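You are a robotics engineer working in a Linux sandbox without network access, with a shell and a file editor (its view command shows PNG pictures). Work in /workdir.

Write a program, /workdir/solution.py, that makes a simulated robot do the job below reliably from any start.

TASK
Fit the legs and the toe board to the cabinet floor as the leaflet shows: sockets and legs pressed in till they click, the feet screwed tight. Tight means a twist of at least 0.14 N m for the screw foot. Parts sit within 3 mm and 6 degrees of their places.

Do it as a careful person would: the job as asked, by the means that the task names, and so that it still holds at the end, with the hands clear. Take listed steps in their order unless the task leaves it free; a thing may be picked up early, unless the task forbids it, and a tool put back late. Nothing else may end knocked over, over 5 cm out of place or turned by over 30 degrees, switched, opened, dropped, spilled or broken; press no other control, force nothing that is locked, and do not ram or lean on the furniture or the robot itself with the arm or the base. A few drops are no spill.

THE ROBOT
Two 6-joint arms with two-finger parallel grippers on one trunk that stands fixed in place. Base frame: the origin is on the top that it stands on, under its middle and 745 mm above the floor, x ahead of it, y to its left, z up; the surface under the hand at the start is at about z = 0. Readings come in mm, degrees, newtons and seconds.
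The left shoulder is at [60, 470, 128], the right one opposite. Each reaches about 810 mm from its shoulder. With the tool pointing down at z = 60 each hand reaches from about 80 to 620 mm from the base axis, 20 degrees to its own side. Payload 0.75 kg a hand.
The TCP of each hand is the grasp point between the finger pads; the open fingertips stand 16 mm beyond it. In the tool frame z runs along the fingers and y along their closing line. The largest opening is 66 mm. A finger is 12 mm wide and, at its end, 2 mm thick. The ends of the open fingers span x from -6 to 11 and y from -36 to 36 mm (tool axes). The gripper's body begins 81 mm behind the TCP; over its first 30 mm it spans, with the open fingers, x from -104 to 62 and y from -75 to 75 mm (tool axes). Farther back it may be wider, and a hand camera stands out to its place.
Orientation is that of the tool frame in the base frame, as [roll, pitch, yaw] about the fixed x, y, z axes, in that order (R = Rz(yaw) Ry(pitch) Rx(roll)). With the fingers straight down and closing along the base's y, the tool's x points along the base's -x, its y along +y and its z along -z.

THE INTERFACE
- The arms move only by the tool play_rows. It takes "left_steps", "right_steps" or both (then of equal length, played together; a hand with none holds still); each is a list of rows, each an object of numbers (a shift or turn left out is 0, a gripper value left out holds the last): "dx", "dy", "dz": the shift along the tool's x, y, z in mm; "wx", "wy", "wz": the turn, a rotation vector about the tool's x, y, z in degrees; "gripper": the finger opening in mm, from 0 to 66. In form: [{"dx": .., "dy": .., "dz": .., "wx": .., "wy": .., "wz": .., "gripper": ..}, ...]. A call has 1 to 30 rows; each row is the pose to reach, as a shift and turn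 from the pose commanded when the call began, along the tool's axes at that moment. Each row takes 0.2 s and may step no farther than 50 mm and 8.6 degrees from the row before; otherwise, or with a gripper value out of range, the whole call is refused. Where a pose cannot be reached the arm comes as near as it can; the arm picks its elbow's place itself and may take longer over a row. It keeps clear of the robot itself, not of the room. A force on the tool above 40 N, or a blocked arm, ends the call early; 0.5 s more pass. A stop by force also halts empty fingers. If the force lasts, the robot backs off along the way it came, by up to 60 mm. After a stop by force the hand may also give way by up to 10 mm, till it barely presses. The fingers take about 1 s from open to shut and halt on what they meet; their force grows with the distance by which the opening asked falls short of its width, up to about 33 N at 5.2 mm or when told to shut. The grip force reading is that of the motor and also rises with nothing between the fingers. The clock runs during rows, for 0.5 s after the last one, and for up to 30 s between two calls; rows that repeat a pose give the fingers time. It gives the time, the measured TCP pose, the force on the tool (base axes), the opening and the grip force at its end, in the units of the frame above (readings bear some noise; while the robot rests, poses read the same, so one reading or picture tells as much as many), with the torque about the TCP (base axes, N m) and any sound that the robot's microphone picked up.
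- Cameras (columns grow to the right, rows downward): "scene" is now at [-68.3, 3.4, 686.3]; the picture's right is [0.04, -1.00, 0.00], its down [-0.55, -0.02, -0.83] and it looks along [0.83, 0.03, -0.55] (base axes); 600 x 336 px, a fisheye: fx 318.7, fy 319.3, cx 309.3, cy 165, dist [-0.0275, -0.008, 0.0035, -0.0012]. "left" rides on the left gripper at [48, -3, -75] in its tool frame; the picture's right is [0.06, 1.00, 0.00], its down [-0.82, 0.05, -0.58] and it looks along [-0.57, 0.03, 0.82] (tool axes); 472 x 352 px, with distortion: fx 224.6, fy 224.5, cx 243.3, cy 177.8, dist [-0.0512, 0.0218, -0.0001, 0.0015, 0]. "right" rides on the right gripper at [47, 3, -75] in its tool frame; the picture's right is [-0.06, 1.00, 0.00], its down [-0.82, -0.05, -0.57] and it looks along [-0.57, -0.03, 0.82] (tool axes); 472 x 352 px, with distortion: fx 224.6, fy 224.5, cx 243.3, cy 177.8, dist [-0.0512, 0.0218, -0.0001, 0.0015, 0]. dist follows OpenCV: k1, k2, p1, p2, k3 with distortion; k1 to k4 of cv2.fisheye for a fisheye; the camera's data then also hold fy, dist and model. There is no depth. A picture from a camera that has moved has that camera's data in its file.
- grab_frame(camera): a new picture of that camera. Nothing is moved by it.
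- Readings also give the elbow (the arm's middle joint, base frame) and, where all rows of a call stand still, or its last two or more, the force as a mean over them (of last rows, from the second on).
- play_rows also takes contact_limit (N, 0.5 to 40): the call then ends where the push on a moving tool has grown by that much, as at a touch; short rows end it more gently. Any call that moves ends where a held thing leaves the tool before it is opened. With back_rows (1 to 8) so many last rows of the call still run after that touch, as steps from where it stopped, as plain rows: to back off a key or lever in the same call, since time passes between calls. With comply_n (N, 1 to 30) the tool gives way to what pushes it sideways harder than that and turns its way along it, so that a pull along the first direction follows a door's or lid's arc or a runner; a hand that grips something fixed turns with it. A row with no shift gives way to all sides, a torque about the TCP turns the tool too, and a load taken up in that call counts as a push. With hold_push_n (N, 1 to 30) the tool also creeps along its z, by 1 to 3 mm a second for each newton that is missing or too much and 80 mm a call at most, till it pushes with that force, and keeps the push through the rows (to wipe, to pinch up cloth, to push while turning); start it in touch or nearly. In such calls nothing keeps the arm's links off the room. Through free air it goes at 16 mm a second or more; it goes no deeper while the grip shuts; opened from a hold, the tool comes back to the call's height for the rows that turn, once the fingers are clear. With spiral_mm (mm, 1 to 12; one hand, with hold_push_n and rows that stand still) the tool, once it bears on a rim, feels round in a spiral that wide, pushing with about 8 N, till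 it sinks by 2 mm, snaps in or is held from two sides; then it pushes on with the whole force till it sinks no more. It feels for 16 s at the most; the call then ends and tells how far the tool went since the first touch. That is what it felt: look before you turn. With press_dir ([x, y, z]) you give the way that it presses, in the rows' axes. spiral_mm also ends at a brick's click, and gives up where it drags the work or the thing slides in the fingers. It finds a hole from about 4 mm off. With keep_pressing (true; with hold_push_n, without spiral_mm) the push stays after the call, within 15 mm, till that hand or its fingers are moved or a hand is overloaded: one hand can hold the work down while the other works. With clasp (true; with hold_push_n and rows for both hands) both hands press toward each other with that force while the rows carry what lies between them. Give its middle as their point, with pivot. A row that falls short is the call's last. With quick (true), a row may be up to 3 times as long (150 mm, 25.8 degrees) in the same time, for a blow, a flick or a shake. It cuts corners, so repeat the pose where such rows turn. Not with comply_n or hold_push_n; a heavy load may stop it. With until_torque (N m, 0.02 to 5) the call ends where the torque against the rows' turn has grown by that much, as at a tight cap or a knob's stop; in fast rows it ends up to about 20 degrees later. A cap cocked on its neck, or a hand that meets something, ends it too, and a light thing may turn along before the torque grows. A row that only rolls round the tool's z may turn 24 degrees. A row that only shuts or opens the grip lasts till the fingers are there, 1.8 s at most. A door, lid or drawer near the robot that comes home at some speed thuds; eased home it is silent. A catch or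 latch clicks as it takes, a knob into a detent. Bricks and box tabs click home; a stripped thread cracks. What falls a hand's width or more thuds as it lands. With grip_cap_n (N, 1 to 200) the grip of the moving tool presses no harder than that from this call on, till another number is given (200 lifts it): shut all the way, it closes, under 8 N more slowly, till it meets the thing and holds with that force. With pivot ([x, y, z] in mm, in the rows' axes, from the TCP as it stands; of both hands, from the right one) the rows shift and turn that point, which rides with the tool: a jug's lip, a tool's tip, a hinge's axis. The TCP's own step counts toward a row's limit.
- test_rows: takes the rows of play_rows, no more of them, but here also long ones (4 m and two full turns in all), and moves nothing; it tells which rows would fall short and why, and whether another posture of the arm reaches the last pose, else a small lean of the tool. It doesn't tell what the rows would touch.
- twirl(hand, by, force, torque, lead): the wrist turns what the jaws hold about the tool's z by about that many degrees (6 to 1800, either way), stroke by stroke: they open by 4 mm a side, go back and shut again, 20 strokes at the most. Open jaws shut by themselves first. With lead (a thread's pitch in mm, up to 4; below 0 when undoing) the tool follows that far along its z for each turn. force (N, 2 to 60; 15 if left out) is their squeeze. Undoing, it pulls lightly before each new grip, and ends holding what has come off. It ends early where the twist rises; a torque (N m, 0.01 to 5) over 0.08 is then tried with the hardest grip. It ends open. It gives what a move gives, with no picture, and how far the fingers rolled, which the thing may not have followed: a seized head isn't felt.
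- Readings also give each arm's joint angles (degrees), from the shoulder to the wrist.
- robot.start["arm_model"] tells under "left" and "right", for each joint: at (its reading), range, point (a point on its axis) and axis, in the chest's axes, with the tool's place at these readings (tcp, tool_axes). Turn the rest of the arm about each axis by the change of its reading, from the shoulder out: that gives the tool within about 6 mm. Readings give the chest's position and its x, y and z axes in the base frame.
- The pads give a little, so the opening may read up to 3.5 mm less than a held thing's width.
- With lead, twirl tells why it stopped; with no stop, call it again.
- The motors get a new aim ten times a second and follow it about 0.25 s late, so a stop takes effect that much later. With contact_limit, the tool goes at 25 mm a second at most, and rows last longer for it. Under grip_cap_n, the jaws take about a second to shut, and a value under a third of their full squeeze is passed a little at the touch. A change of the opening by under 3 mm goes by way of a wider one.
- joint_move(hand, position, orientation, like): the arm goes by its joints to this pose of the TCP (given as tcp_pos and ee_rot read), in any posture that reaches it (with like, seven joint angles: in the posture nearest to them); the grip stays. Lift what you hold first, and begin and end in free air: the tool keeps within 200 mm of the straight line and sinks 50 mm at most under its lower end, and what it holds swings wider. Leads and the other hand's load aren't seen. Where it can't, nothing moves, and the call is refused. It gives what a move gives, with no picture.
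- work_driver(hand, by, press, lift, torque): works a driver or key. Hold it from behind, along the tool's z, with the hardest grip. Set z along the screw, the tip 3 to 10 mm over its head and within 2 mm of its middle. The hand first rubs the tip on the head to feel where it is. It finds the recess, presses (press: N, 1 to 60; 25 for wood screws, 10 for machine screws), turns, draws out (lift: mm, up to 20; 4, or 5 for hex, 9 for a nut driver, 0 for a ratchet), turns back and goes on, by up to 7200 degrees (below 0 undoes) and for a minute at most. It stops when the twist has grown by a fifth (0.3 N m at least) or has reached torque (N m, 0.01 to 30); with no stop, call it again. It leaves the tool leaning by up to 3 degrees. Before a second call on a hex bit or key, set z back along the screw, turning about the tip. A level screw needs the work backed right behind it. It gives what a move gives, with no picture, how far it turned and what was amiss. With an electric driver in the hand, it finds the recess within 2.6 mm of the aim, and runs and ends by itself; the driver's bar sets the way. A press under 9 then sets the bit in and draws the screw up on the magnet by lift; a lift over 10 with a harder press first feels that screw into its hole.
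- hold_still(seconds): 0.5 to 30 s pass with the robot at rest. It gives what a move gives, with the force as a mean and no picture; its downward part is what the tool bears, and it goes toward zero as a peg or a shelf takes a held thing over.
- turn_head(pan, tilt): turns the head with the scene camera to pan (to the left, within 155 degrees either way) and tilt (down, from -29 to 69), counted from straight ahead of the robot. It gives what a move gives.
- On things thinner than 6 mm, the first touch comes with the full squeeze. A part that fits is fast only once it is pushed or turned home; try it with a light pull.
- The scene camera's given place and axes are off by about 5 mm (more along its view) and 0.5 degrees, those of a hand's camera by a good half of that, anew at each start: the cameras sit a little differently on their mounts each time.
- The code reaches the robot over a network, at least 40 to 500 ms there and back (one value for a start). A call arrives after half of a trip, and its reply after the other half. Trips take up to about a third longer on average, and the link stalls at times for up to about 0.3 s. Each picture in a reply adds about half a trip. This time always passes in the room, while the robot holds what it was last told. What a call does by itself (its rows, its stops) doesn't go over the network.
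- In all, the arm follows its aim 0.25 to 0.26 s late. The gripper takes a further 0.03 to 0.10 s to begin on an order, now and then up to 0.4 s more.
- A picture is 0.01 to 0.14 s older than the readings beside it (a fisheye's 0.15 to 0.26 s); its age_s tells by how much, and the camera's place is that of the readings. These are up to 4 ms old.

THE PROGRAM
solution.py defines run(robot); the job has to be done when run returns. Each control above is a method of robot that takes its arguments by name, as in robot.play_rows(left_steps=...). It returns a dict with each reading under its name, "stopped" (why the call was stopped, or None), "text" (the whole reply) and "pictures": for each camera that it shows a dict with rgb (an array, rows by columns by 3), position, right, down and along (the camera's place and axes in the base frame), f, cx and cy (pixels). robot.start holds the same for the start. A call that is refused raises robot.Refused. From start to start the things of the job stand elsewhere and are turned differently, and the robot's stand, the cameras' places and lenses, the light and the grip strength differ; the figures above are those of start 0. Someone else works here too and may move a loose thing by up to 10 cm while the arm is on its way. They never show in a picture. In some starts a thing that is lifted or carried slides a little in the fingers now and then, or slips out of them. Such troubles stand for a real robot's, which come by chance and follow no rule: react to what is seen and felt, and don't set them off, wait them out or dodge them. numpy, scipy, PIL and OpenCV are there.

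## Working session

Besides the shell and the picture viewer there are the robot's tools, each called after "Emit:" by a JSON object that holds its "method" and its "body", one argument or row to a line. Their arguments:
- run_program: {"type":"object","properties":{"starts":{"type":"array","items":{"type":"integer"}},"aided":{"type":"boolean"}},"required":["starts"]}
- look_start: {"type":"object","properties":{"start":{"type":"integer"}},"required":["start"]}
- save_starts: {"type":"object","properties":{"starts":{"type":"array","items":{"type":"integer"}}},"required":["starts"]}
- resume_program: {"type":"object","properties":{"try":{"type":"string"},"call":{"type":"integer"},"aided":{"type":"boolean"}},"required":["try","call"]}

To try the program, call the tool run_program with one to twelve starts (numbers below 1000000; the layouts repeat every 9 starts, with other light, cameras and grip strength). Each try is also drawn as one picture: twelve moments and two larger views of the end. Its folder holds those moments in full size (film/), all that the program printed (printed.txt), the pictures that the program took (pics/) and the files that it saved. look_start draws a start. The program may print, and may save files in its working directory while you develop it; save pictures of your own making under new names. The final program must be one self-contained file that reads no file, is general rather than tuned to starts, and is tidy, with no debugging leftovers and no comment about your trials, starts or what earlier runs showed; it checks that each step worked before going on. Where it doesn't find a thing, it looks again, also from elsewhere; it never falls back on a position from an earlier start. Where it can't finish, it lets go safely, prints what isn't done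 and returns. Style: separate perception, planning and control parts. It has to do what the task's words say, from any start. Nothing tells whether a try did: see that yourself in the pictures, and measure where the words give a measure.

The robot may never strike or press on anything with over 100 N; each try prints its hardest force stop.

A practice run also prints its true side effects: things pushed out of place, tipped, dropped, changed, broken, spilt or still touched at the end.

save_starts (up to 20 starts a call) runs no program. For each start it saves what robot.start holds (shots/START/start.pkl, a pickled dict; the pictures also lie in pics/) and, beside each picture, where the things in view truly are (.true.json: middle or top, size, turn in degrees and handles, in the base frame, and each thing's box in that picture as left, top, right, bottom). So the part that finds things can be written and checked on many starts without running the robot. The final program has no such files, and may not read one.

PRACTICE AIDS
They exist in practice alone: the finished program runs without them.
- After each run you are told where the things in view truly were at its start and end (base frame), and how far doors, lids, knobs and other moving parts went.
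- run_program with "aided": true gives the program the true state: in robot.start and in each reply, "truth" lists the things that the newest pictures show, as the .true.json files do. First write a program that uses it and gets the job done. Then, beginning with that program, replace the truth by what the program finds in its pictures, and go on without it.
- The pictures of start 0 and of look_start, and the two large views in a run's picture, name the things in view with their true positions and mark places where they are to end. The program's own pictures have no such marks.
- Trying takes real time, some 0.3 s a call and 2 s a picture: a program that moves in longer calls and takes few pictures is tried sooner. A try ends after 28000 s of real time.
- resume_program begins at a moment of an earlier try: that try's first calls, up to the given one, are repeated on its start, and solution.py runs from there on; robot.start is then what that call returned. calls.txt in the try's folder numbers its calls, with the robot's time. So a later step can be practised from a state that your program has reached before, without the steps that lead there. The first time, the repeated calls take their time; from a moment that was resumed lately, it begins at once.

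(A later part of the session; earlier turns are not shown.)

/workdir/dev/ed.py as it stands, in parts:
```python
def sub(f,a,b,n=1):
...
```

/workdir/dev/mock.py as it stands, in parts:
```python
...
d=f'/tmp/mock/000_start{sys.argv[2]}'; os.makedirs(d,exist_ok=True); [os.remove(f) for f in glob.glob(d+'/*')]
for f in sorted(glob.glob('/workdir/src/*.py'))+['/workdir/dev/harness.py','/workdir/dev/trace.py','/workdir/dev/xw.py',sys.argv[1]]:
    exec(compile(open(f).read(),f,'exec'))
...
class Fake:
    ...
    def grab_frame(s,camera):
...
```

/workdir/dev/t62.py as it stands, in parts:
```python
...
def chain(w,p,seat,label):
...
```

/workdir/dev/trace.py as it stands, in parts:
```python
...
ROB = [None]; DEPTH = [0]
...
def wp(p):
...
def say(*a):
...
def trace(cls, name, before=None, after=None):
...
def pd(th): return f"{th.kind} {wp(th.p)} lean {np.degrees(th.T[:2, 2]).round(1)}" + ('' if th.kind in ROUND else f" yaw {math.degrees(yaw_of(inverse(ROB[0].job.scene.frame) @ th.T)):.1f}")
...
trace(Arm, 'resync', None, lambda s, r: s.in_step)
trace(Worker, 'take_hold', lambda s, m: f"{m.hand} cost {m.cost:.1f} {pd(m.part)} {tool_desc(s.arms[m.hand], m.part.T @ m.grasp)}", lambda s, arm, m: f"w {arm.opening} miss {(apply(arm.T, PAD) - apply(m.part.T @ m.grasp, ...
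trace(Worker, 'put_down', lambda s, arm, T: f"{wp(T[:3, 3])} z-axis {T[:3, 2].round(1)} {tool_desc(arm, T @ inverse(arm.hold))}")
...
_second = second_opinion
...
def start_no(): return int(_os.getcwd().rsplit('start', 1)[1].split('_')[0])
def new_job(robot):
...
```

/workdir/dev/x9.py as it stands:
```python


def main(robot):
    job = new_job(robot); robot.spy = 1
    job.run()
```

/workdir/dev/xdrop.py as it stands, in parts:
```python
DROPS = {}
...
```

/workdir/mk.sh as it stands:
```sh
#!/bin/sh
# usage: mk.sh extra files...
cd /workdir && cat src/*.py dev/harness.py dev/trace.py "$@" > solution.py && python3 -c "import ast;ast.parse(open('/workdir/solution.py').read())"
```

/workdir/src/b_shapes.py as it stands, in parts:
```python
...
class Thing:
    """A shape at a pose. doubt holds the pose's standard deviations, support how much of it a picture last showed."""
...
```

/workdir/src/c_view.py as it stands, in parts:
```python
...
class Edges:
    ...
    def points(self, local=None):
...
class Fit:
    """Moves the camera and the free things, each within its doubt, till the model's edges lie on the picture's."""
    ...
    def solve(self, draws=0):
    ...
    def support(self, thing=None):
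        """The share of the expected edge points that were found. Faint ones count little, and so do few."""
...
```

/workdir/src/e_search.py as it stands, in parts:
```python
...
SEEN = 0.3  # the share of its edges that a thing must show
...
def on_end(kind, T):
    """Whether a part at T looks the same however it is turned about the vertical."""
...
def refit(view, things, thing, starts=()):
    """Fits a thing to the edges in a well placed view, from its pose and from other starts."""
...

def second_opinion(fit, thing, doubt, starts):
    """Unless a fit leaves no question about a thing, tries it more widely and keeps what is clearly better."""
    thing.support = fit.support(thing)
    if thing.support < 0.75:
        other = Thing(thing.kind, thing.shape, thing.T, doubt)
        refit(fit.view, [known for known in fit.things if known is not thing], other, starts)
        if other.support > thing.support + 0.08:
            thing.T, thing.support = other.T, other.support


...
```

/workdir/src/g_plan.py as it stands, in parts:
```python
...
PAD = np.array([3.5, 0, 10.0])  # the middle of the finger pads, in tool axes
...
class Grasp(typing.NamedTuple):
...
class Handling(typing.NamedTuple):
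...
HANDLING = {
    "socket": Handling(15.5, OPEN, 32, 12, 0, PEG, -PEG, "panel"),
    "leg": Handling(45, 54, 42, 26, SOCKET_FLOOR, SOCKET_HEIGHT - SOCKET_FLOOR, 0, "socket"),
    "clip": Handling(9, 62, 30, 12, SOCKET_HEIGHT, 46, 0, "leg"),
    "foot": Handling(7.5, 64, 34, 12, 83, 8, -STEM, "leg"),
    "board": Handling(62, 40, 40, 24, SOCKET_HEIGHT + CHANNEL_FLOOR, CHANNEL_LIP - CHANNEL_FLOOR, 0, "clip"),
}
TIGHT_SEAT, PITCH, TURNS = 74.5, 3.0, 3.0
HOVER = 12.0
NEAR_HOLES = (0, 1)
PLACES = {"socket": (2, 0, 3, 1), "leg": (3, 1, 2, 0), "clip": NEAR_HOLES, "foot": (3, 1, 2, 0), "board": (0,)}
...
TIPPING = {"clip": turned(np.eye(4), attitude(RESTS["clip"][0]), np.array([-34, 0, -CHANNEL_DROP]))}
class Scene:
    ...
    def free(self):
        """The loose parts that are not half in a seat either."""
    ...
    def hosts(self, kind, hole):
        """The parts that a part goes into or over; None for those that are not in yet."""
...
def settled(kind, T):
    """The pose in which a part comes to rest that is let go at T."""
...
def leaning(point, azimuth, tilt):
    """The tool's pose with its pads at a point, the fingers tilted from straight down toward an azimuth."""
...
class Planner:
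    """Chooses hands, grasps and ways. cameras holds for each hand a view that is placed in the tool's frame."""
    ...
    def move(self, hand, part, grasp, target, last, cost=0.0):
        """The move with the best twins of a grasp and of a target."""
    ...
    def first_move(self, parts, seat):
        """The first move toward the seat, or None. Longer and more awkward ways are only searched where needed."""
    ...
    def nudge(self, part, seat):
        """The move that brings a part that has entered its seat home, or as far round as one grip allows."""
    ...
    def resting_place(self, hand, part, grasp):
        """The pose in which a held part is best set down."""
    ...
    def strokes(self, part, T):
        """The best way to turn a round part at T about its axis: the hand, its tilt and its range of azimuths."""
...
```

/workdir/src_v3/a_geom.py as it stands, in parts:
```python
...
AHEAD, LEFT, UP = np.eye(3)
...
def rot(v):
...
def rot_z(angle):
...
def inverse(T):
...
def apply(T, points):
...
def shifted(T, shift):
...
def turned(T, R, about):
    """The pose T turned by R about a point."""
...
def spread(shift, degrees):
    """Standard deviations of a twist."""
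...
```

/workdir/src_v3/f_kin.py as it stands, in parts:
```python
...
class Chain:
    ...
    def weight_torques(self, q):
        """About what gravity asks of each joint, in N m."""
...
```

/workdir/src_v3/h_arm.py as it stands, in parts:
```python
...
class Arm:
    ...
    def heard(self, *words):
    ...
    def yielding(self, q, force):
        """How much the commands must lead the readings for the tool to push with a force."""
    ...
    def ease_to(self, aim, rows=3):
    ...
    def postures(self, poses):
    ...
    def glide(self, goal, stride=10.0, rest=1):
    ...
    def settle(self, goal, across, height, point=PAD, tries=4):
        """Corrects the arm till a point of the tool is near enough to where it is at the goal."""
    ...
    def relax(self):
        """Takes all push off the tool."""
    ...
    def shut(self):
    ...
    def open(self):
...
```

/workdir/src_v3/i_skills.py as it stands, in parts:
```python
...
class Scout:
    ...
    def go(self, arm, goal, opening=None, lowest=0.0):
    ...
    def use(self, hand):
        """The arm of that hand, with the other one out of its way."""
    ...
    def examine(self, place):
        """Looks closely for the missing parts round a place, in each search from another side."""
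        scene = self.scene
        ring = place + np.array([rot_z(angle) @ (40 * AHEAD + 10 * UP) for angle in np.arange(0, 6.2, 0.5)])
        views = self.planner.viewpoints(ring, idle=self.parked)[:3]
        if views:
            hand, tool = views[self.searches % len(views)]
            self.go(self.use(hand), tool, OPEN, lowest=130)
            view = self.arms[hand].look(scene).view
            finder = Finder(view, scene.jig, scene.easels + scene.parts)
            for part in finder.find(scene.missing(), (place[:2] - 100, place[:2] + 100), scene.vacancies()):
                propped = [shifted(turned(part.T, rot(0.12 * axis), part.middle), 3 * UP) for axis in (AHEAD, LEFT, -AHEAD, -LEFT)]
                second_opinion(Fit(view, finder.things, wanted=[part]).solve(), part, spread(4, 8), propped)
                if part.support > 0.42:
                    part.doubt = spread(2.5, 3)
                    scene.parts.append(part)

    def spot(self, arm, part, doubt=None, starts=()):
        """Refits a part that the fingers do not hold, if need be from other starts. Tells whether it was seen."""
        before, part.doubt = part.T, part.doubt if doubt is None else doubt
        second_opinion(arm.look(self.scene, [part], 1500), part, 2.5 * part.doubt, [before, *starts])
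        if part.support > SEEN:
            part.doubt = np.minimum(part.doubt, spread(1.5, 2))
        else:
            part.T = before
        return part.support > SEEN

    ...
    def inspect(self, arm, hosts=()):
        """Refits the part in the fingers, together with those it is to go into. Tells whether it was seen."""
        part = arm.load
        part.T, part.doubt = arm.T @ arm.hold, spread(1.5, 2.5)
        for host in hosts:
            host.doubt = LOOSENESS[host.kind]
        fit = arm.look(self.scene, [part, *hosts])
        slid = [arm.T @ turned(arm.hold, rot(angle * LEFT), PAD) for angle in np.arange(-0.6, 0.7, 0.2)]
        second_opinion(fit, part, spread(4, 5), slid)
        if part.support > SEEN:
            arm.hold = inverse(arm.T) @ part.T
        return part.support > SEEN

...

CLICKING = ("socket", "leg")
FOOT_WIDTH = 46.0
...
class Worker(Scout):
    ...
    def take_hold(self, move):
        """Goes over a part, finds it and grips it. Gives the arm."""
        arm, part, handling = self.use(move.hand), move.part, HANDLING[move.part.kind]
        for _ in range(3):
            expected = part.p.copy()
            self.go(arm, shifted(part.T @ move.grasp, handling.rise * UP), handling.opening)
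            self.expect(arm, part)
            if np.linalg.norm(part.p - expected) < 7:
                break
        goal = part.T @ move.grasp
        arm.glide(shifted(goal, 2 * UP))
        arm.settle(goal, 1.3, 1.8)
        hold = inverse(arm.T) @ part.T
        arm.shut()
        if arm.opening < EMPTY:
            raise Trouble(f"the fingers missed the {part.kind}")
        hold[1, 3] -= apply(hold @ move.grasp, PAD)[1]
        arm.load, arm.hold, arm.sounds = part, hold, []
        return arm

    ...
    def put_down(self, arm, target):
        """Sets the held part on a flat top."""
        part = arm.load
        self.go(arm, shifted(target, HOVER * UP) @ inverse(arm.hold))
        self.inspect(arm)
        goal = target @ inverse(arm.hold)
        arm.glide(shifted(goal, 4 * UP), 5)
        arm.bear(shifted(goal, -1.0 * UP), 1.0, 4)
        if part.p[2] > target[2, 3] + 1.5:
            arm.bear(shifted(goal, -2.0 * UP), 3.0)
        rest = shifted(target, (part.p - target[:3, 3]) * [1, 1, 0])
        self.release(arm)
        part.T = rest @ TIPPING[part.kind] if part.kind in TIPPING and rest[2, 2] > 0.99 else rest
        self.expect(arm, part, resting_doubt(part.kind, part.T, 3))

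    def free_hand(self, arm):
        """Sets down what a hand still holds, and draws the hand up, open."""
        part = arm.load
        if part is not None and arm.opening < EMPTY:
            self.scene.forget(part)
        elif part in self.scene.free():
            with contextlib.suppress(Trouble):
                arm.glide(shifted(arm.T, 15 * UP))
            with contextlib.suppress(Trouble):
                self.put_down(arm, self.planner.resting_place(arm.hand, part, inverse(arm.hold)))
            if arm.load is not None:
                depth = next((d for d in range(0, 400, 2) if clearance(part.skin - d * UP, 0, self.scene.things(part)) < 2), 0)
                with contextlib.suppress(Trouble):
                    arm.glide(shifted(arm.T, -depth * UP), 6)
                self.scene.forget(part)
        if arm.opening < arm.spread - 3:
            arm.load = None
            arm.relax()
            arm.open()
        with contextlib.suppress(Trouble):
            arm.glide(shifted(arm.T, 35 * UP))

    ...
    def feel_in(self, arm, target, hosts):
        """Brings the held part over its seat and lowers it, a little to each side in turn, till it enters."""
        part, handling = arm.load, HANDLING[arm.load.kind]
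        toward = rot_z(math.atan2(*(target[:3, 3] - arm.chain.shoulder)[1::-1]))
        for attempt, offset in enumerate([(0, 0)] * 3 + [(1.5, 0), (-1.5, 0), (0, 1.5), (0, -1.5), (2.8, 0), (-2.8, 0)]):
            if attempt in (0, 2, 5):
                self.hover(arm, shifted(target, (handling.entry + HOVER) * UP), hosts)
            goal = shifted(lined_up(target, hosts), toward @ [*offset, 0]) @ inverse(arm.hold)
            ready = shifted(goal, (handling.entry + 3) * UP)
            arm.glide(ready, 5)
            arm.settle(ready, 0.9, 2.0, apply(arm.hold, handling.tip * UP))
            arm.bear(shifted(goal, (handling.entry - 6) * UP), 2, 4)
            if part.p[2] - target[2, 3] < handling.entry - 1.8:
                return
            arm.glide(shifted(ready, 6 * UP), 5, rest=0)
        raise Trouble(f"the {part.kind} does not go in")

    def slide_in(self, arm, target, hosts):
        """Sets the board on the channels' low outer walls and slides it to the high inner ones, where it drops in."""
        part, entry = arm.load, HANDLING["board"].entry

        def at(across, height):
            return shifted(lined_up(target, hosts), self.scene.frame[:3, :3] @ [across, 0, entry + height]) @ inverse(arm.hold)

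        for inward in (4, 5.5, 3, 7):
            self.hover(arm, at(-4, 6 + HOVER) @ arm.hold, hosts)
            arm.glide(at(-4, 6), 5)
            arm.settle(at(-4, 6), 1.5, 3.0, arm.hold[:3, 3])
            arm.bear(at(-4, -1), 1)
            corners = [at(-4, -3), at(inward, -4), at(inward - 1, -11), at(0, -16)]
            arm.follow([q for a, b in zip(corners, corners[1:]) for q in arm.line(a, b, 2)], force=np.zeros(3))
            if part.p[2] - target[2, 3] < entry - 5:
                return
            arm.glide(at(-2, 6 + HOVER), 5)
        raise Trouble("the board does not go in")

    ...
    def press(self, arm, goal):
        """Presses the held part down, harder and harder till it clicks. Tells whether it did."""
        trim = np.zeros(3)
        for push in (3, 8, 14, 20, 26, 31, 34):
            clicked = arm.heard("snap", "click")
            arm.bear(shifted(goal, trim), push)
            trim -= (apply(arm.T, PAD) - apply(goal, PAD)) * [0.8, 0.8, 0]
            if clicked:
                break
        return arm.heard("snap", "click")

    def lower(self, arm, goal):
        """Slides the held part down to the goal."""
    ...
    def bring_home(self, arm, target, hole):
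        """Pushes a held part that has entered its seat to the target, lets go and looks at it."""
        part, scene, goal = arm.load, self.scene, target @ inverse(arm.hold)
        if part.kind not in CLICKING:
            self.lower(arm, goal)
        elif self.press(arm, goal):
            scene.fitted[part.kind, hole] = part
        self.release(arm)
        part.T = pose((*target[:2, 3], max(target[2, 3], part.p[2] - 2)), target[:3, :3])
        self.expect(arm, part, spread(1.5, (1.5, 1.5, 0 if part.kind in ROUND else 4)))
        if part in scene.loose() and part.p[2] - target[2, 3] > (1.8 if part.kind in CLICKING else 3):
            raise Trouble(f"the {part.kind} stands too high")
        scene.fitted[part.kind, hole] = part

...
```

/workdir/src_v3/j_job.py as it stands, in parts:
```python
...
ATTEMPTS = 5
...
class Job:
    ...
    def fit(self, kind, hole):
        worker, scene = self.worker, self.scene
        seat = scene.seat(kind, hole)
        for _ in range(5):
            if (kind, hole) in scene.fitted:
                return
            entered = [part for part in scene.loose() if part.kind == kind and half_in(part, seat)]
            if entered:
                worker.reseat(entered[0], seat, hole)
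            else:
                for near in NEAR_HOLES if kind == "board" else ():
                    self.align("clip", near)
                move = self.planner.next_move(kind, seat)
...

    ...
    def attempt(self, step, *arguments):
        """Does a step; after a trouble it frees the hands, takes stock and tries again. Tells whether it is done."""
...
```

```bash
cd /workdir/dev; export OMP_NUM_THREADS=1 OPENBLAS_NUM_THREADS=1; cat > /tmp/e.py <<'E'
import sys; sys.path.insert(0,'/workdir/dev')
from ed import sub
sub('e_search.py','''def second_opinion(fit, thing, doubt, starts):
    """Unless a fit leaves no question about a thing, tries it more widely and keeps what is clearly better."""
    thing.support = fit.support(thing)
    if thing.support < 0.75:
        other = Thing(thing.kind, thing.shape, thing.T, doubt)
        refit(fit.view, [known for known in fit.things if known is not thing], other, starts)
        if other.support > thing.support + 0.08:
            thing.T, thing.support = other.T, other.support
''','''def second_opinion(fit, thing, *trials):
    """Unless a fit leaves no question about a thing, tries it with each doubt and starts, and keeps what is clearly better."""
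    thing.support = fit.support(thing)
    for doubt, starts in trials:
        if thing.support < 0.8:
            other = Thing(thing.kind, thing.shape, thing.T, doubt)
            refit(fit.view, [known for known in fit.things if known is not thing], other, starts)
            if other.support > thing.support + 0.08:
                thing.T, thing.support = other.T, other.support
''')
sub('g_plan.py','HOVER = 12.0\n','')
sub('g_plan.py','Handling(62, 40, 40, 24, ','Handling(62, 40, 40, 18, ')
sub('i_skills.py','''                second_opinion(Fit(view, finder.things, wanted=[part]).solve(), part, spread(4, 8), propped)
                if part.support > 0.42:''','''                fit = Fit(view, finder.things, wanted=[part]).solve()
                second_opinion(fit, part, *[(spread(4, 8), propped)] * (part.kind != "leg" or not on_end("leg", part.T)))
                if part.support > SEEN + 0.08:''')
sub('i_skills.py','part, 2.5 * part.doubt, [before, *starts])','part, (2.5 * part.doubt, [before, *starts]))')
sub('i_skills.py','''        slid = [arm.T @ turned(arm.hold, rot(angle * LEFT), PAD) for angle in np.arange(-0.6, 0.7, 0.2)]
        second_opinion(fit, part, spread(4, 5), slid)''','''        sunk = [shifted(arm.T @ arm.hold, -depth * UP) for depth in range(4, HANDLING[part.kind].slide + 1, 4)]
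        swung = [arm.T @ turned(arm.hold, rot(angle * LEFT), PAD) for angle in np.arange(-0.6, 0.7, 0.2)]
        second_opinion(fit, part, (spread(2, 2.5), sunk), (spread(4, 5), swung + sunk[1::2]))''')
sub('i_skills.py','''self.go(arm, shifted(part.T @ move.grasp, handling.rise * UP), handling.opening)''','''self.go(arm, shifted(part.T @ move.grasp.T, handling.rise * UP), move.grasp.opening)''')
sub('i_skills.py','goal = part.T @ move.grasp\n','goal = part.T @ move.grasp.T\n')
sub('i_skills.py','apply(hold @ move.grasp, PAD)','apply(hold @ move.grasp.T, PAD)')
sub('i_skills.py','''shifted(target, HOVER * UP) @ inverse(arm.hold))''','''shifted(target, HANDLING[part.kind].slide * UP) @ inverse(arm.hold))''')
sub('i_skills.py','''part.T = rest @ TIPPING[part.kind] if part.kind in TIPPING and rest[2, 2] > 0.99 else rest''','''part.T = settled(part.kind, rest)''')
sub('i_skills.py','''        elif part in self.scene.free():''','''        elif part in self.scene.free() and not arm.heard(*CLICKS):''')
sub('i_skills.py','''resting_place(arm.hand, part, inverse(arm.hold)))''','''resting_place(arm.hand, part, Grasp(inverse(arm.hold), arm.spread)))''')
sub('i_skills.py','''CLICKING = ("socket", "leg")''','''CLICKING, CLICKS = ("socket", "leg"), ("snap", "click")''')
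sub('i_skills.py','''(handling.entry + HOVER) * UP), hosts)''','''(handling.entry + handling.slide) * UP), hosts)''')
sub('i_skills.py','''< handling.entry - 1.8:''','''< handling.entry - 1.8 or arm.heard(*CLICKS):''')
sub('i_skills.py','''part, entry = arm.load, HANDLING["board"].entry''','''part, entry, slide = arm.load, HANDLING["board"].entry, HANDLING["board"].slide''')
sub('i_skills.py','at(-4, 6 + HOVER)','at(-4, slide)')
sub('i_skills.py','at(-2, 6 + HOVER)','at(-2, slide)')
sub('i_skills.py','''            clicked = arm.heard("snap", "click")''','''            clicked = arm.heard(*CLICKS)''')
sub('i_skills.py','''        return arm.heard("snap", "click")''','''        return arm.heard(*CLICKS)''')
sub('i_skills.py','''        if part.kind not in CLICKING:
            self.lower(arm, goal)
        elif self.press(arm, goal):
            scene.fitted[part.kind, hole] = part
''','''        if part.kind not in CLICKING:
            self.lower(arm, goal)
        elif self.press(arm, goal):
            scene.fitted[part.kind, hole], arm.hold = part, inverse(arm.T) @ target
''')
sub('j_job.py','for _ in range(5):','for _ in range(7):')
sub('/workdir/dev/trace.py','m.part.T @ m.grasp)}", lambda','m.part.T @ m.grasp.T)} pad {apply(m.grasp.T, PAD).round()} op {m.grasp.opening}", lambda')
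sub('/workdir/dev/trace.py','apply(m.part.T @ m.grasp, PAD)','apply(m.part.T @ m.grasp.T, PAD)')
sub('/workdir/dev/trace.py','''def second_opinion(fit, thing, doubt, starts):
    T = thing.T; _second(fit, thing, doubt, starts)''','''def second_opinion(fit, thing, *trials):
    T = thing.T; _second(fit, thing, *trials)''')
E
python3 /tmp/e.py; grep -n "HOVER\|\.grasp\b\|grasps(" ../src/*.py mock.py | grep -v "grasp\.\(T\|opening\)"; python3 mock.py /workdir/dev/x9.py 6 2>&1 | tail -8
```

```text
../src/g_plan.py:169:def firm_grasps(kind):
../src/g_plan.py:175:def makeshift_grasps(kind):
../src/g_plan.py:293:        model, firm = parts[0], firm_grasps(parts[0].kind)
../src/g_plan.py:322:            move = self.search(parts, seat, makeshift_grasps(model.kind), self.stopovers(model) + self.stopovers(model, True))
../src/g_plan.py:336:        grasps = firm_grasps(part.kind)
                   ~~~~~~~~~~~~~~^^^^^
  File "/workdir/src/b_shapes.py", line 33, in distance
    radius, height = np.hypot(points[:, 0], points[:, 1]), points[:, 2]
                              ~~~~~~^^^^^^
IndexError: too many indices for array: array is 1-dimensional, but 2 were indexed

cpu 7 time 56.20000000000014 calls 33
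END [('so', 550, -150, 25), ('so', 550, -235, 25), ('so', 635, -150, 25), ('so', 635, -235, 25), ('le', 403, 280, 12), ('le', 481, 280, 12), ('le', 559, 280, 12), ('le', 637, 280, 12), ('fo', 403, 358, 34), ('fo', 481, 358, 34), ('fo', 559, 358, 34), ('fo', 637, 358, 34), ('cl', 455, -150, 38), ('cl', 455, -235, 38), ('bo', 520, 435, 12)]
```

```bash
cd /workdir/dev; export OMP_NUM_THREADS=1 OPENBLAS_NUM_THREADS=1; cat > /tmp/e.py <<'E'
import sys; sys.path.insert(0,'/workdir/dev')
from ed import sub
sub('b_shapes.py','np.hypot(points[:, 0], points[:, 1]), points[:, 2]','np.hypot(points[..., 0], points[..., 1]), points[..., 2]')
sub('i_skills.py','''                propped = [shifted(turned(part.T, rot(0.12 * axis), part.middle), 3 * UP) for axis in (AHEAD, LEFT, -AHEAD, -LEFT)]
                fit = Fit(view, finder.things, wanted=[part]).solve()
                second_opinion(fit, part, *[(spread(4, 8), propped)] * (part.kind != "leg" or not on_end("leg", part.T)))
''','''                slant = 0 if part.kind == "leg" and on_end(part.kind, part.T) else 7
                propped = [shifted(turned(part.T, rot(math.radians(slant) * axis), part.middle), 3 * UP)
                           for axis in (AHEAD, LEFT, -AHEAD, -LEFT)]
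                second_opinion(Fit(view, finder.things, wanted=[part]).solve(), part, (spread(4, slant), propped))
''')
E
python3 /tmp/e.py; time python3 mock.py /workdir/dev/x9.py 6 2>&1 | tail -4; cat mock.py | sed -n 1,200p | cut -c1-200 | grep -n "event\|EV" | head
```

```text
done: sockets, legs, clips, feet and toe board are fitted
cpu 66 time 1897.600000000163 calls 805
END [('so', 604, -35, 30), ('so', 475, -36, 30), ('so', 604, 175, 30), ('so', 474, 175, 30), ('le', 474, 175, 34), ('le', 604, 175, 34), ('le', 604, -35, 34), ('le', 474, -35, 34), ('fo', 474, 175, 105), ('fo', 605, 176, 104), ('fo', 474, -35, 104), ('fo', 604, -35, 104), ('cl', 474, 175, 56), ('cl', 475, -36, 56), ('bo', 431, 71, 33)]
10:    def __init__(s,seed,events):
11:        s.start=pickle.load(open('/workdir/shots/0/start.pkl','rb')); s.rng=np.random.default_rng(seed); s.t=0; s.events=events; s.carry=0
62:                ev=s.events.get(s.carry)
64:                    del s.events[s.carry]
real	1m6.336s
user	1m4.968s
sys	0m0.976s
```

```bash
cd /workdir/dev; grep -E "take_hold |put_down|put_in|!!|screw|====" /tmp/mock/000_start6/trace.txt | cut -c1-150; sed -n 55,80p mock.py | cut -c1-220
```

```text
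  27    47 fit ==== socket 2
  27    47  take_hold right cost 5.5 socket [ 634.  -149.9   25. ] lean [-0.  0.] tilt 36 daz 10 pad [ 0.  0. 16.] op 66.0
  34    60  put_down [460. 105.  41.] z-axis [0. 0. 1.] tilt 36 daz 4
  42    74  take_hold left cost 1.0 socket [460.  104.5  41.1] lean [ 0. -0.] tilt 24 daz -7 pad [ 0.  0. 15.] op 66.0
  48    91  put_in [605. 175.  30.] tilt 24 daz -11
  59   111 fit ==== socket 0
  59   111  take_hold right cost 5.5 socket [ 635.2 -235.4   25. ] lean [-0.  0.] tilt 30 daz -3 pad [ 0. -0. 16.] op 66.0
  66   128  put_down [450.  70.  41.] z-axis [0. 0. 1.] tilt 30 daz 5
  74   142  take_hold left cost 1.4 socket [450.1  69.4  41. ] lean [-0.  0.] tilt 30 daz -3 pad [-0.  0. 16.] op 66.0
  81   160  put_in [475. 175.  30.] tilt 30 daz 26
  92   178 fit ==== socket 3
  92   178  take_hold right cost 1.4 socket [ 549.7 -149.8   25. ] lean [-0.  0.] tilt 36 daz -24 pad [ 0.  0. 16.] op 66.0
  99   195  put_in [605. -35.  30.] tilt 36 daz 1
 109   210 fit ==== socket 1
 109   210  take_hold right cost 0.9 socket [ 549.1 -234.4   25. ] lean [0. 0.] tilt 12 daz -6 pad [ 0. -0. 15.] op 66.0
 115   221  put_in [475. -35.  30.] tilt 12 daz 3
 126   238 fit ==== leg 3
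 126   238  take_hold left cost 4.8 leg [558.9 280.2  12. ] lean [0. 0.] tilt 24 daz 11 pad [-0. -0. 45.] op 54
 132   255  put_down [460. 105.  30.] z-axis [0. 0. 1.] tilt 24 daz -7
 140   268  take_hold right cost 1.0 leg [459.8 105.6  30. ] lean [0. 0.] tilt 42 daz 4 pad [ 0.  0. 45.] op 54
 147   287  put_in [605. -35.  34.] tilt 42 daz 1
 158   305 fit ==== leg 1
 158   305  take_hold left cost 4.7 leg [636.7 280.   12. ] lean [0. 0.] tilt 30 daz 9 pad [-0.  0. 45.] op 54
 165   322  put_down [450.  70.  30.] z-axis [0. 0. 1.] tilt 30 daz 7
 173   337  take_hold right cost 0.9 leg [449.1  70.4  30. ] lean [-0.  0.] tilt 30 daz 5 pad [ 0.  0. 45.] op 54
 180   355  put_in [475. -35.  34.] tilt 30 daz -7
 191   373 fit ==== leg 2
 191   373  take_hold left cost 0.7 leg [481.1 280.2  12. ] lean [0. 0.] tilt 24 daz 15 pad [-0. -0. 45.] op 54
 198   389  put_in [605. 175.  34.] tilt 24 daz -11
 209   407 fit ==== leg 0
 209   407  take_hold left cost 0.6 leg [403.  280.1  12. ] lean [0. 0.] tilt 12 daz 10 pad [ 0.  0. 45.] op 54
 215   418  put_in [475. 175.  34.] tilt 12 daz 16
 226   436 fit ==== clip 0
 226   436  take_hold right cost 9.1 clip [ 454.7 -149.8   38. ] lean [-0. -0.] yaw -0.5 tilt 36 daz -21 pad [0. 0. 9.] op 62
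 233   452  put_down [450.  70.  56.] z-axis [0. 0. 1.] tilt 36 daz -35
 241   466  take_hold left cost 4.6 clip [457.3  70.2  39.1] lean [24.2 -0. ] yaw 0.1 tilt 37 daz 28 pad [0. 0. 9.] op 62
 248   484  put_in [475. 175.  56.] tilt 60 daz 16
 259   502 fit ==== clip 1
 259   502  take_hold right cost 0.9 clip [ 455.3 -235.    38. ] lean [-0. -0.] yaw -0.1 tilt 18 daz -2 pad [0. 0. 9.] op 62
 266   519  put_in [475. -35.  56.] tilt 18 daz -17
 277   537 tighten ==== foot 3
 277   537  fit ==== foot 3
 277   537   take_hold left cost 5.8 foot [636.7 357.7  34. ] lean [-0. -0.] tilt 36 daz 21 pad [0. 0. 8.] op 64
 283   553   put_down [450.  70.  49.] z-axis [0. 0. 1.] tilt 36 daz 17
 291   567   take_hold right cost 1.4 foot [449.2  70.3  49. ] lean [ 0. -0.] tilt 42 daz -15 pad [0. 0. 8.] op 64
 297   585   put_in [605. -35. 113.] tilt 42 daz 1
 306   600  screw foot [604.5 -34.4 112.8] lean [ 0.1 -0. ]
 416   896 tighten ==== foot 1
 416   896  fit ==== foot 1
 416   896   take_hold left cost 5.8 foot [559.  357.8  34. ] lean [-0. -0.] tilt 30 daz 23 pad [-0. -0.  8.] op 64
 423   913   put_down [450.  70.  49.] z-axis [0. 0. 1.] tilt 30 daz 7
 431   927   take_hold right cost 1.3 foot [449.7  70.   49.1] lean [0. 0.] tilt 30 daz -15 pad [0. 0. 8.] op 64
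 437   945   put_in [475. -35. 113.] tilt 30 daz -7
 446   959  screw foot [474.5 -35.3 112.9] lean [-0.1 -0. ]
 528  1211 tighten ==== foot 2
 528  1211  fit ==== foot 2
 528  1211   take_hold left cost 1.2 foot [480.9 358.   34. ] lean [ 0. -0.] tilt 24 daz 25 pad [-0. -0.  8.] op 64
 535  1228   put_in [605. 175. 113.] tilt 24 daz -1
 544  1242  screw foot [604.7 175.8 113. ] lean [ 0.  -0.1]
 636  1492 tighten ==== foot 0
 636  1492  fit ==== foot 0
 636  1492   take_hold left cost 1.2 foot [403. 358.  34.] lean [-0. -0.] tilt 18 daz 39 pad [ 0. -0.  8.] op 64
 642  1506   put_in [475. 175. 113.] tilt 18 daz 6
 651  1520  screw foot [474.4 175.5 112.8] lean [-0.2  0.2]
 719  1713 fit ==== board 0
 719  1713  align ==== clip 0
 722  1722    take_hold left cost 1.5 clip [475.3 175.   56.1] lean [-0.2  0. ] yaw -90.3 tilt 12 daz -54 pad [0. 0. 9.] op 62
 734  1748  align ==== clip 1
 736  1752    take_hold right cost 1.7 clip [475.2 -35.6  55.8] lean [-0.2  0.5] yaw -164.2 tilt 18 daz -41 pad [0. 0. 9.] op 62
 750  1788    take_hold right cost 1.7 clip [474.3 -35.3  56.1] lean [0.1 0.1] yaw -82.7 tilt 18 daz 10 pad [0. 0. 9.] op 62
 763  1815    take_hold right cost 1.8 clip [475.5 -35.6  55.8] lean [0.2 0.4] yaw -41.9 tilt 24 daz -59 pad [0. 0. 9.] op 62
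 776  1837  take_hold left cost 0.8 board [520.1 434.8  12. ] lean [0. 0.] yaw 89.9 tilt 30 daz 5 pad [ 0.  0. 62.] op 40
 783  1853  put_in [431.  70.  33.] tilt 30 daz -42
 794  1876 align ==== foot 3
 796  1879 align ==== foot 1
 798  1884 align ==== foot 2
 800  1888 align ==== foot 0
 802  1890 align ==== board 0
                    if seat and z-th.p[2]>8 and th.kind in('socket','leg') and th not in s.fixed: heard='snap'; s.fixed.add(th)
                    a.q=s.true[h].solve(shifted(tool,(z-th.p[2])*UP)); th.T[2,3]=z
                if seat and th.kind!='board' and th.p[2]<30+HANDLING[th.kind].seat+HANDLING[th.kind].entry-3:
                    d=np.r_[s.c-th.p[:2],0]; d*=max(0,1-0.7/(1e-9+np.linalg.norm(d))); th.T=pose(th.p+d,swing(th.T[:3,2],UP)@th.T[:3,:3]); a.q=s.true[h].solve(th.T@inverse(H))
                    if th.kind=='foot' and abs(yaw_of(th.T)-yaw_of(old))>0.01 and getattr(th,'down',0)>=8.5:
                        for c in s.W:
                            if c.kind=='clip' and np.linalg.norm(c.p[:2]-th.p[:2])<5: c.T=c.T@pose(R=rot_z(-0.04))
                ev=s.events.get(s.carry)
                if ev and np.linalg.norm(th.p-s.origin)>ev[0]:
                    del s.events[s.carry]
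                    if ev[1]=='slide': s.held[h]=(th,nudged(H,np.array(ev[2])))
                    else: s.drop(h,*ev[1:]); a.opening=0; a.aim=a.q.copy(); print('DROPPED',th.kind,th.p); return s.reply('the held thing left the tool')
                others=[t for t in s.W if t is not th]; tool=s.true[h].tool(a.q)
            else: others=s.W
            m,rad=arm_balls(s.true[h],a.q,a.opening); c=clearance(m,rad,others)
            if c<-2 and not getattr(s,'warned',0)>s.t-3: print('   COLLISION',h,round(float(c),1),[t.kind for t in others if clearance(m,rad,[t])<-2],tool[:3,3]); s.warned=s.t
            if 'gripper' in r:
                if r['gripper']<5 and not s.held[h]:
                    ys=np.linspace(-33,33,67); width=lambda t:(t.distance(apply(tool,PAD+ys[:,None]*LEFT))<0.5).sum()
                    c=sorted([t for t in s.W[8:-1] if t.distance(apply(tool,PAD))<1],key=lambda t:-width(t)); a.opening=0; s.t+=1
                    if c:
                        th=c[0]; H=inverse(tool)@th.T; ys=np.linspace(-33,33,67); ins=ys[th.distance(apply(tool,PAD+ys[:,None]*LEFT))<0.5]; H[1,3]-=ins.mean(); s.held[h]=(th,H); a.opening=np.ptp(ins)-1; s.origin=th.p.cop
                elif r['gripper']>=5:
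                    if s.held[h]: s.drop(h); s.t+=1
                    a.opening=r['gripper']
        s.t+=0.8; return s.reply(heard=heard)
```

```bash
cd /workdir/dev; cat > x14.py <<'E'


class Dice:
    def __init__(s, job): s.job, s.rng, s.done = job, np.random.default_rng(start_no()), set()
    def __bool__(s): return True
    def pop(s, i):
        part = [a.load for a in s.job.worker.arms.values() if a.load][0]
        if s.job.troubled: return False
        if id(part) in s.job.planner.first and id(part) not in s.done:
            hit = s.rng.random() < 0.7
            if hit: s.done.add(id(part))
            return hit
        return s.rng.random() < 0.03
_next = Planner.next_move
def next_fallen(s, kind, seat):
    fallen = [p for p in s.scene.free() if p.kind == kind and id(p) not in s.first and not getattr(p, 'hopeless', 0)]
    move = s.first_move(fallen, seat) if fallen else None
    if fallen and not move:
        say('HOPELESS', [pd(p) + f' z{p.T[2, 2]:.2f}' for p in fallen])
        for p in fallen: p.hopeless = 1
    return move or _next(s, kind, seat)
def probe(arm, label):
    r = ROB[0]; r.grab_frame(camera='scene')
    c = wp(apply(arm.T, PAD))
    d = [(t['name'].split()[-1][:3], t['centre'], t['yaw'], t['tilt']) for t in r.truth if np.hypot(*(np.array(t['centre']) - c)[:2]) < 25]
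    say(label, 'pad', c, 'F', arm.force, arm.sounds, d)
def force_at(arm, G, force):
    q = arm.postures([G])[0]
    arm.ease_to(q - arm.SAG * arm.chain.weight_torques(q) + arm.yielding(q, np.array(force, float)), 4)
def pop_test(job, hole):
    w = job.worker
    for k in ('socket', 'leg'): job.attempt(job.fit, k, hole)
    job.attempt(job.tighten, 'foot', hole)
    part = job.scene.fitted['foot', hole]
    hand, tilt, start, end = job.planner.strokes(part, part.T)
    arm = w.use(hand); centre = apply(part.T, HANDLING['foot'].pinch * UP); az = (start + end) / 2
    G = leaning(centre, az, tilt)
    w.go(arm, shifted(G, 35 * UP), 60); w.spot(arm, part, spread(1, (1, 1, 0))); centre = apply(part.T, HANDLING['foot'].pinch * UP); G = leaning(centre, az, tilt)
    arm.glide(G, 6); arm.settle(G, 1.3, 1.8); arm.shut(); arm.sounds = []; G = arm.T
    for f in (10, 16, 22, 25, 29, 33, 38, 44):
        force_at(arm, G, -f * (rot_z(az) @ AHEAD) - 20 * UP); probe(arm, f'side {f}')
        if arm.heard('pop'): break
    arm.relax(); force_at(arm, G, (0, 0, 0)); arm.open(); arm.glide(shifted(G, 35 * UP)); probe(arm, 'after pop')
    leg, seat = job.scene.fitted['leg', hole], job.scene.seat('leg', hole)
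    move = job.planner.nudge(leg, seat); arm = w.take_hold(move); G = arm.T; probe(arm, 'leg gripped')
    w.press(arm, G); probe(arm, 'pressed'); arm.relax()
    for h in (10, 35):
        if arm.heard('snap'): break
        arm.glide(shifted(G, h * UP), 4, rest=2); arm.settle(shifted(G, h * UP), 1.0, 2.0); probe(arm, f'lift {h}')
        w.lower(arm, G); w.press(arm, G); probe(arm, 'pressed'); arm.relax()
    arm.open(); arm.glide(shifted(G, 35 * UP)); probe(arm, 'end')
def main(robot):
    global ATTEMPTS
    job = new_job(robot); robot.spy = 0
    n = start_no() // 9 - 69
    robot.limit = 1150; ATTEMPTS = 9
    kind = ('leg', 'clip', 'leg', 'clip', 'foot', 'leg', 'clip', 'socket', 'foot', 'leg', 'clip', 'pop')[n % 12]
    job.attempt(job.prepare)
    if kind == 'pop': return pop_test(job, 1)
    job.planner.keep = list(job.scene.parts); job.planner.first = {id(p) for p in job.scene.parts}; Planner.next_move = next_fallen
    DROPS[kind] = Dice(job)
    kinds = {'socket': ['socket'], 'leg': ['socket', 'leg'], 'foot': ['socket', 'leg', 'foot'], 'clip': ['socket', 'leg', 'clip']}[kind]
    for k in kinds:
        for h in PLACES[k]:
            print(k, h, job.attempt(job.fit, k, h) if all(job.scene.hosts(k, h)) else 'no host', round(robot.t))
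    job.attempt(job.stand_clear)
E
cd ..; ./mk.sh dev/xdrop.py dev/x14.py; cat dev/harness.py | head -60 | cut -c1-180; python3 -c "print([9*(69+n)+(n*4)%9 for n in range(12)])"
```

```text
# ---- development harness ----
import pickle as _pk, os as _os, sys as _sys, traceback as _tb, time as _tm
np.set_printoptions(precision=2, suppress=True, linewidth=220)
class TimeUp(Exception): pass
class Rec:
    def __init__(s, robot):
        s._r = robot; s.start = robot.start; s.Refused = robot.Refused; s.log = []; s.n = 0; s.truth = None; s.t = 0; s.job = None; s.spy = 0; s.limit = 1e9
    def __getattr__(s, name):
        if name.startswith('_'): raise AttributeError(name)
        f = getattr(s._r, name)
        def call(**k):
            if s.t > s.limit: raise TimeUp()
            s.n += 1
            r = f(**k)
            s.t = r.get('time_s', s.t)
            if 'truth' in r and r['truth']: s.truth = r['truth']
            s.log.append((s.n, name, k, {a: b for a, b in r.items() if a != 'text' or r.get('stopped') or r.get('heard')}))
            return r
        return call
    def __getstate__(s): return {}
class _P(_pk.Pickler):
    def persistent_id(s, o):
        if isinstance(o, Rec): return 'robot'
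        if isinstance(o, type) and globals().get(o.__name__) is o and o.__name__ not in ('Rotation',): return 'class:' + o.__name__
        for tab in ('SHAPES', 'JIG'):
            for k, v in globals()[tab].items():
                if o is v: return tab + ':' + k
        if o is PANEL: return 'class:PANEL'
class _U(_pk.Unpickler):
    def persistent_load(s, i):
        if i == 'robot': return s.robot
        a, b = i.split(':')
        return globals()[b] if a == 'class' else globals()[a][b]
def checkpoint(robot, obj, tag=''):
    if callable(getattr(obj, "__dict__", {}).get("prepare")): return
    with open(f'state_{robot.n}.pkl', 'wb') as f: _P(f).dump((robot.n, obj))
def restore(robot, fn):
    with open(fn, 'rb') as f:
        u = _U(f); u.robot = robot; robot.n, obj = u.load()
    return obj
def draw(v, fit, s=2, gam=0.8):
    im = cv2.resize((255 * (np.clip(v.rgb, 0, 255) / 255) ** gam).astype(np.uint8), None, fx=s, fy=s, interpolation=cv2.INTER_CUBIC)
    cs, _ = cv2.findContours(cv2.resize(v.mask.astype(np.uint8), None, fx=s, fy=s), cv2.RETR_LIST, cv2.CHAIN_APPROX_SIMPLE); cv2.drawContours(im, cs, -1, (0, 255, 255), 1)
    for f in (fit if isinstance(fit, list) else [fit]):
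        if f is None or f.edges is None or len(f.edges.owner) == 0: continue
        uv, n = f.edges.in_picture(f.view)
        for p, m in zip(uv, f.matched):
            cv2.circle(im, tuple(int(c) for c in np.round(((p + 0.5) * s - 0.5) * 16)), 20, (0, 255, 0) if m > 0.3 else (255, 0, 0), -1, cv2.LINE_AA, 4)
    return np.ascontiguousarray(im[::-1, ::-1]) if not v.fisheye else im
def shot(robot, fit, tag=''):
    cv2.imwrite(f'fit_{robot.n:04d}{tag}.jpg', draw(fit.view, fit)[:, :, ::-1], [1, 92])
def tw(t): return np.r_[t[:3], np.degrees(t[3:])].round(2)
def run(robot):
    rec = Rec(robot)
    try:
        main(rec)
    except TimeUp:
        print('time up')
[621, 634, 647, 651, 664, 668, 681, 685, 698, 702, 715, 728]
```

```bash
cd /workdir/dev; export OMP_NUM_THREADS=1 OPENBLAS_NUM_THREADS=1; cat xdrop.py x14.py > /tmp/x.py; (timeout 500 python3 mock.py /tmp/x.py 621 2>&1 | tail -22 | cut -c1-200 > /tmp/a.txt) & timeout 500 python3 mock.py /workdir/dev/x9.py 7 "{13:(150,(-7,90),(0,0),1.0), 3:(60,'slide',(0,0,8,0,0,0)), 7:(60,'slide',(0,0,18,0,0,0))}" 2>&1 | tail -12 | cut -c1-200; wait; cat /tmp/a.txt; grep -E "take_hold |put_down|put_in|!!|second|examine>" /tmp/mock/000_start7/trace.txt | cut -c1-170 | sed -n 1,50p
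```

```text
DROPPED clip [ 483.43 -146.55   64.36]
trouble: the right arm the held thing left the tool
trouble: the clip is not to be seen at [ 481. -135.   33.]
   COLLISION right -5.2 ['clip'] [ 499.79 -131.83   60.17]
trouble: the fingers missed the clip
   COLLISION right -5.2 ['clip'] [ 499.79 -131.83   60.17]
trouble: the clip is not to be seen at [ 388. -207.   33.]
done: sockets, legs, clips, feet and toe board are fitted
cpu 239 time 1989.2000000001772 calls 844
END [('so', 475, -36, 30), ('so', 604, 175, 30), ('so', 604, -35, 30), ('so', 475, 176, 30), ('le', 605, -34, 34), ('le', 604, 175, 34), ('le', 474, 175, 34), ('le', 475, -34, 34), ('fo', 604, -35, 10
socket 2 True 106
socket 0 True 170
socket 3 True 202
socket 1 True 229
trouble: dropped on purpose
leg 3 True 305
leg 1 True 335
trouble: dropped on purpose
leg 2 True 399
trouble: dropped on purpose
leg 0 True 461
cpu 31 time 465.89999999999185 calls 253
END [('so', 475, -36, 30), ('so', 604, 175, 30), ('so', 604, -35, 30), ('so', 474, 175, 30), ('le', 605, -34, 34), ('le', 474, 175, 34), ('le', 604, 175, 34), ('le', 475, -34, 34), ('fo', 403, 358, 34
  27    48  take_hold right cost 5.0 socket [ 549.2 -234.4   25. ] lean [0. 0.] tilt 24 daz -6 pad [-0. -0. 16.] op 66.0
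  32    58  put_down [460.  35.  41.] z-axis [0. 0. 1.] tilt 24 daz -2
  40    71  take_hold left cost 0.9 socket [460.  35.  41.] lean [0. 0.] tilt 18 daz 8 pad [-0.  0. 15.] op 66.0
  46    88  put_in [605. 175.  30.] tilt 18 daz -1
  57   105  take_hold right cost 4.9 socket [ 635.2 -235.5   25. ] lean [-0.  0.] tilt 24 daz -13 pad [-0. -0. 16.] op 66.0
  64   122  put_down [460.  35.  41.] z-axis [0. 0. 1.] tilt 24 daz -2
  66   126     second opinion socket [461.8  37.6  45.7] lean [0.4 0.2] 0.86 est-true [-0.1 -0.3  0.2] true [462.0, 38.0, 53.0] y40 t0
  72   135  take_hold left cost 0.9 socket [459.7  34.7  41. ] lean [-0.  0.] tilt 12 daz -2 pad [ 0.  0. 15.] op 66.0
  78   152  put_in [475. 175.  30.] tilt 12 daz -14
  89   169  take_hold right cost 1.3 socket [ 634.2 -149.5   25. ] lean [-0.  0.] tilt 42 daz 10 pad [ 0.  0. 16.] op 66.0
  96   186  put_in [605. -35.  30.] tilt 42 daz 1
 107   202  take_hold right cost 0.9 socket [ 549.6 -149.9   25. ] lean [-0.  0.] tilt 12 daz -14 pad [ 0. -0. 15.] op 66.0
 112   212  put_in [475. -35.  30.] tilt 12 daz 3
 123   229  take_hold left cost 2.2 leg [403.2 280.1  12. ] lean [0. 0.] tilt 54 daz 91 pad [ 0. -0. 45.] op 54
 130   246  put_in [605. -35.  34.] tilt 54 daz 3
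 132   252     second opinion leg [616.1 -44.3  71.6] lean [-0.8  1.5] 0.58 est-true [-0.4  0.6  0.4] true [616.0, -44.0, 105.0] y-100 t0
 140   265  take_hold left cost 0.8 leg [636.5 280.   12. ] lean [0. 0.] tilt 30 daz 9 pad [-0.  0. 45.] op 54
 146   277  put_in [475. -35.  34.] tilt 30 daz 1
 157   296  take_hold left cost 0.7 leg [480.9 280.4  12. ] lean [0. 0.] tilt 24 daz 5 pad [-0.  0. 45.] op 54
 163   308  put_in [605. 175.  34.] tilt 24 daz 9
 174   327  take_hold left cost 0.6 leg [558.8 280.2  12. ] lean [0. 0.] tilt 6 daz 11 pad [ 0.  0. 45.] op 54
 179   336  put_in [475. 175.  34.] tilt 6 daz -14
 190   354  take_hold right cost 5.1 clip [ 454.7 -149.6   38. ] lean [-0. -0.] yaw -0.5 tilt 30 daz -20 pad [0. 0. 9.] op 62
 197   370  put_down [450.  70.  56.] z-axis [0. 0. 1.] tilt 30 daz -5
 205   384  take_hold left cost 1.0 clip [456.8  73.6  39.2] lean [21.  12.1] yaw 30.0 tilt 4 daz 66 pad [0. 0. 9.] op 62
 211   401  put_in [475. 175.  56.] tilt 24 daz 26
 222   419  take_hold right cost 0.9 clip [ 455.1 -234.9   38. ] lean [-0. -0.] yaw -0.0 tilt 18 daz -1 pad [0. 0. 9.] op 62
 229   435  put_in [475. -35.  56.] tilt 18 daz -17
 230   437  !! put_in Trouble the right arm the held thing left the tool
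 240   453 examine> missing {} last clip [ 492.7 -132.6   33.3] lean [ 47.9 -31.4] yaw 56.9 0.62 est-true [  9.3  14.1 -30.6] true [469.0, -156.0, 62.0] y57 t90
 240   453  take_hold right cost 15.5 clip [ 492.7 -132.6   33.3] lean [ 47.9 -31.4] yaw 56.9 tilt 7 daz 19 pad [ 0. 17.  6.] op 32
 242   456  !! take_hold Trouble the clip is not to be seen at [ 481. -135.   33.]
 249   469    second opinion clip [ 502.2 -131.9   41.9] lean [ 49.3 -29.2] yaw 59.0 0.38 est-true [ 19.2  14.5 -23.7] true [469.0, -156.0, 62.0] y57 t90
 249   469 examine> missing {'clip': 1} last foot [559.1 358.3  34. ] lean [-0. -0.] 0.77 est-true [ 0.1  0.3 -0.4] true [559.0, 358.0, 32.0] y0 t0
 251   472    second opinion clip [ 497.6 -125.5   35.2] lean [ 48.2 -30.9] yaw 57.5 0.53 est-true [ 14.3  20.9 -27.5] true [469.0, -156.0, 62.0] y57 t90
 251   472 examine> missing {} last clip [ 497.6 -125.5   35.2] lean [ 48.2 -30.9] yaw 57.5 0.53 est-true [ 14.3  20.9 -27.5] true [469.0, -156.0, 62.0] y57 t90
 251   472  take_hold right cost 15.5 clip [ 497.6 -125.5   35.2] lean [ 48.2 -30.9] yaw 57.5 tilt 2 daz 19 pad [ 0. 17.  6.] op 32
 253   475     second opinion clip [ 491.5 -134.4   31.9] lean [ 47.6 -31.9] yaw 56.4 0.33 est-true [  8.   12.4 -31.2] true [469.0, -156.0, 62.0] y57 t90
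 255   477     second opinion clip [ 494.  -130.8   32.5] lean [ 48.  -31.3] yaw 57.1 0.31 est-true [ 10.6  15.8 -30. ] true [469.0, -156.0, 62.0] y57 t90
 258   483  !! take_hold Trouble the fingers missed the clip
 267   500    second opinion clip [ 477.9 -135.9   38. ] lean [ 47.6 -31.6] yaw 57.0 0.37 est-true [ -5.5  10.7 -26.2] true [469.0, -156.0, 62.0] y57 t90
 267   500 examine> missing {'clip': 1} last foot [559.1 358.3  34. ] lean [-0. -0.] 0.77 est-true [ 0.1  0.3 -0.4] true [559.0, 358.0, 32.0] y0 t0
 269   506 examine> missing {'clip': 1} last foot [559.1 358.3  34. ] lean [-0. -0.] 0.77 est-true [ 0.1  0.3 -0.4] true [559.0, 358.0, 32.0] y0 t0
 271   511    second opinion clip [ 497.4 -128.4   33.6] lean [ 46.6 -33. ] yaw 55.2 0.54 est-true [ 13.8  18.7 -30.4] true [469.0, -156.0, 62.0] y57 t90
 271   511 examine> missing {} last clip [ 497.4 -128.4   33.6] lean [ 46.6 -33. ] yaw 55.2 0.54 est-true [ 13.8  18.7 -30.4] true [469.0, -156.0, 62.0] y57 t90
 271   511  take_hold right cost 15.6 clip [ 497.4 -128.4   33.6] lean [ 46.6 -33. ] yaw 55.2 tilt 7 daz 16 pad [ 0. 17.  6.] op 32
 273   513     second opinion clip [ 495.5 -132.4   31.5] lean [ 46.1 -33.5] yaw 54.8 0.35 est-true [ 11.8  14.8 -32.9] true [469.0, -156.0, 62.0] y57 t90
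 278   522  put_down [ 405.1 -205.9   33.4] z-axis [-0.5 -0.9  0. ] tilt 7 daz -68
 286   536     second opinion clip [ 400.5 -204.5   33.4] lean [-25.4 -51.4] yaw -26.1 0.35 est-true [11.5 -9.3 -2.6] true [378.0, -182.0, 34.0] y-28 t96
 286   536  take_hold right cost 10.8 clip [ 400.5 -204.5   33.4] lean [-25.4 -51.4] yaw -26.1 tilt 43 daz -64 pad [ 0. 17.  6.] op 32
```

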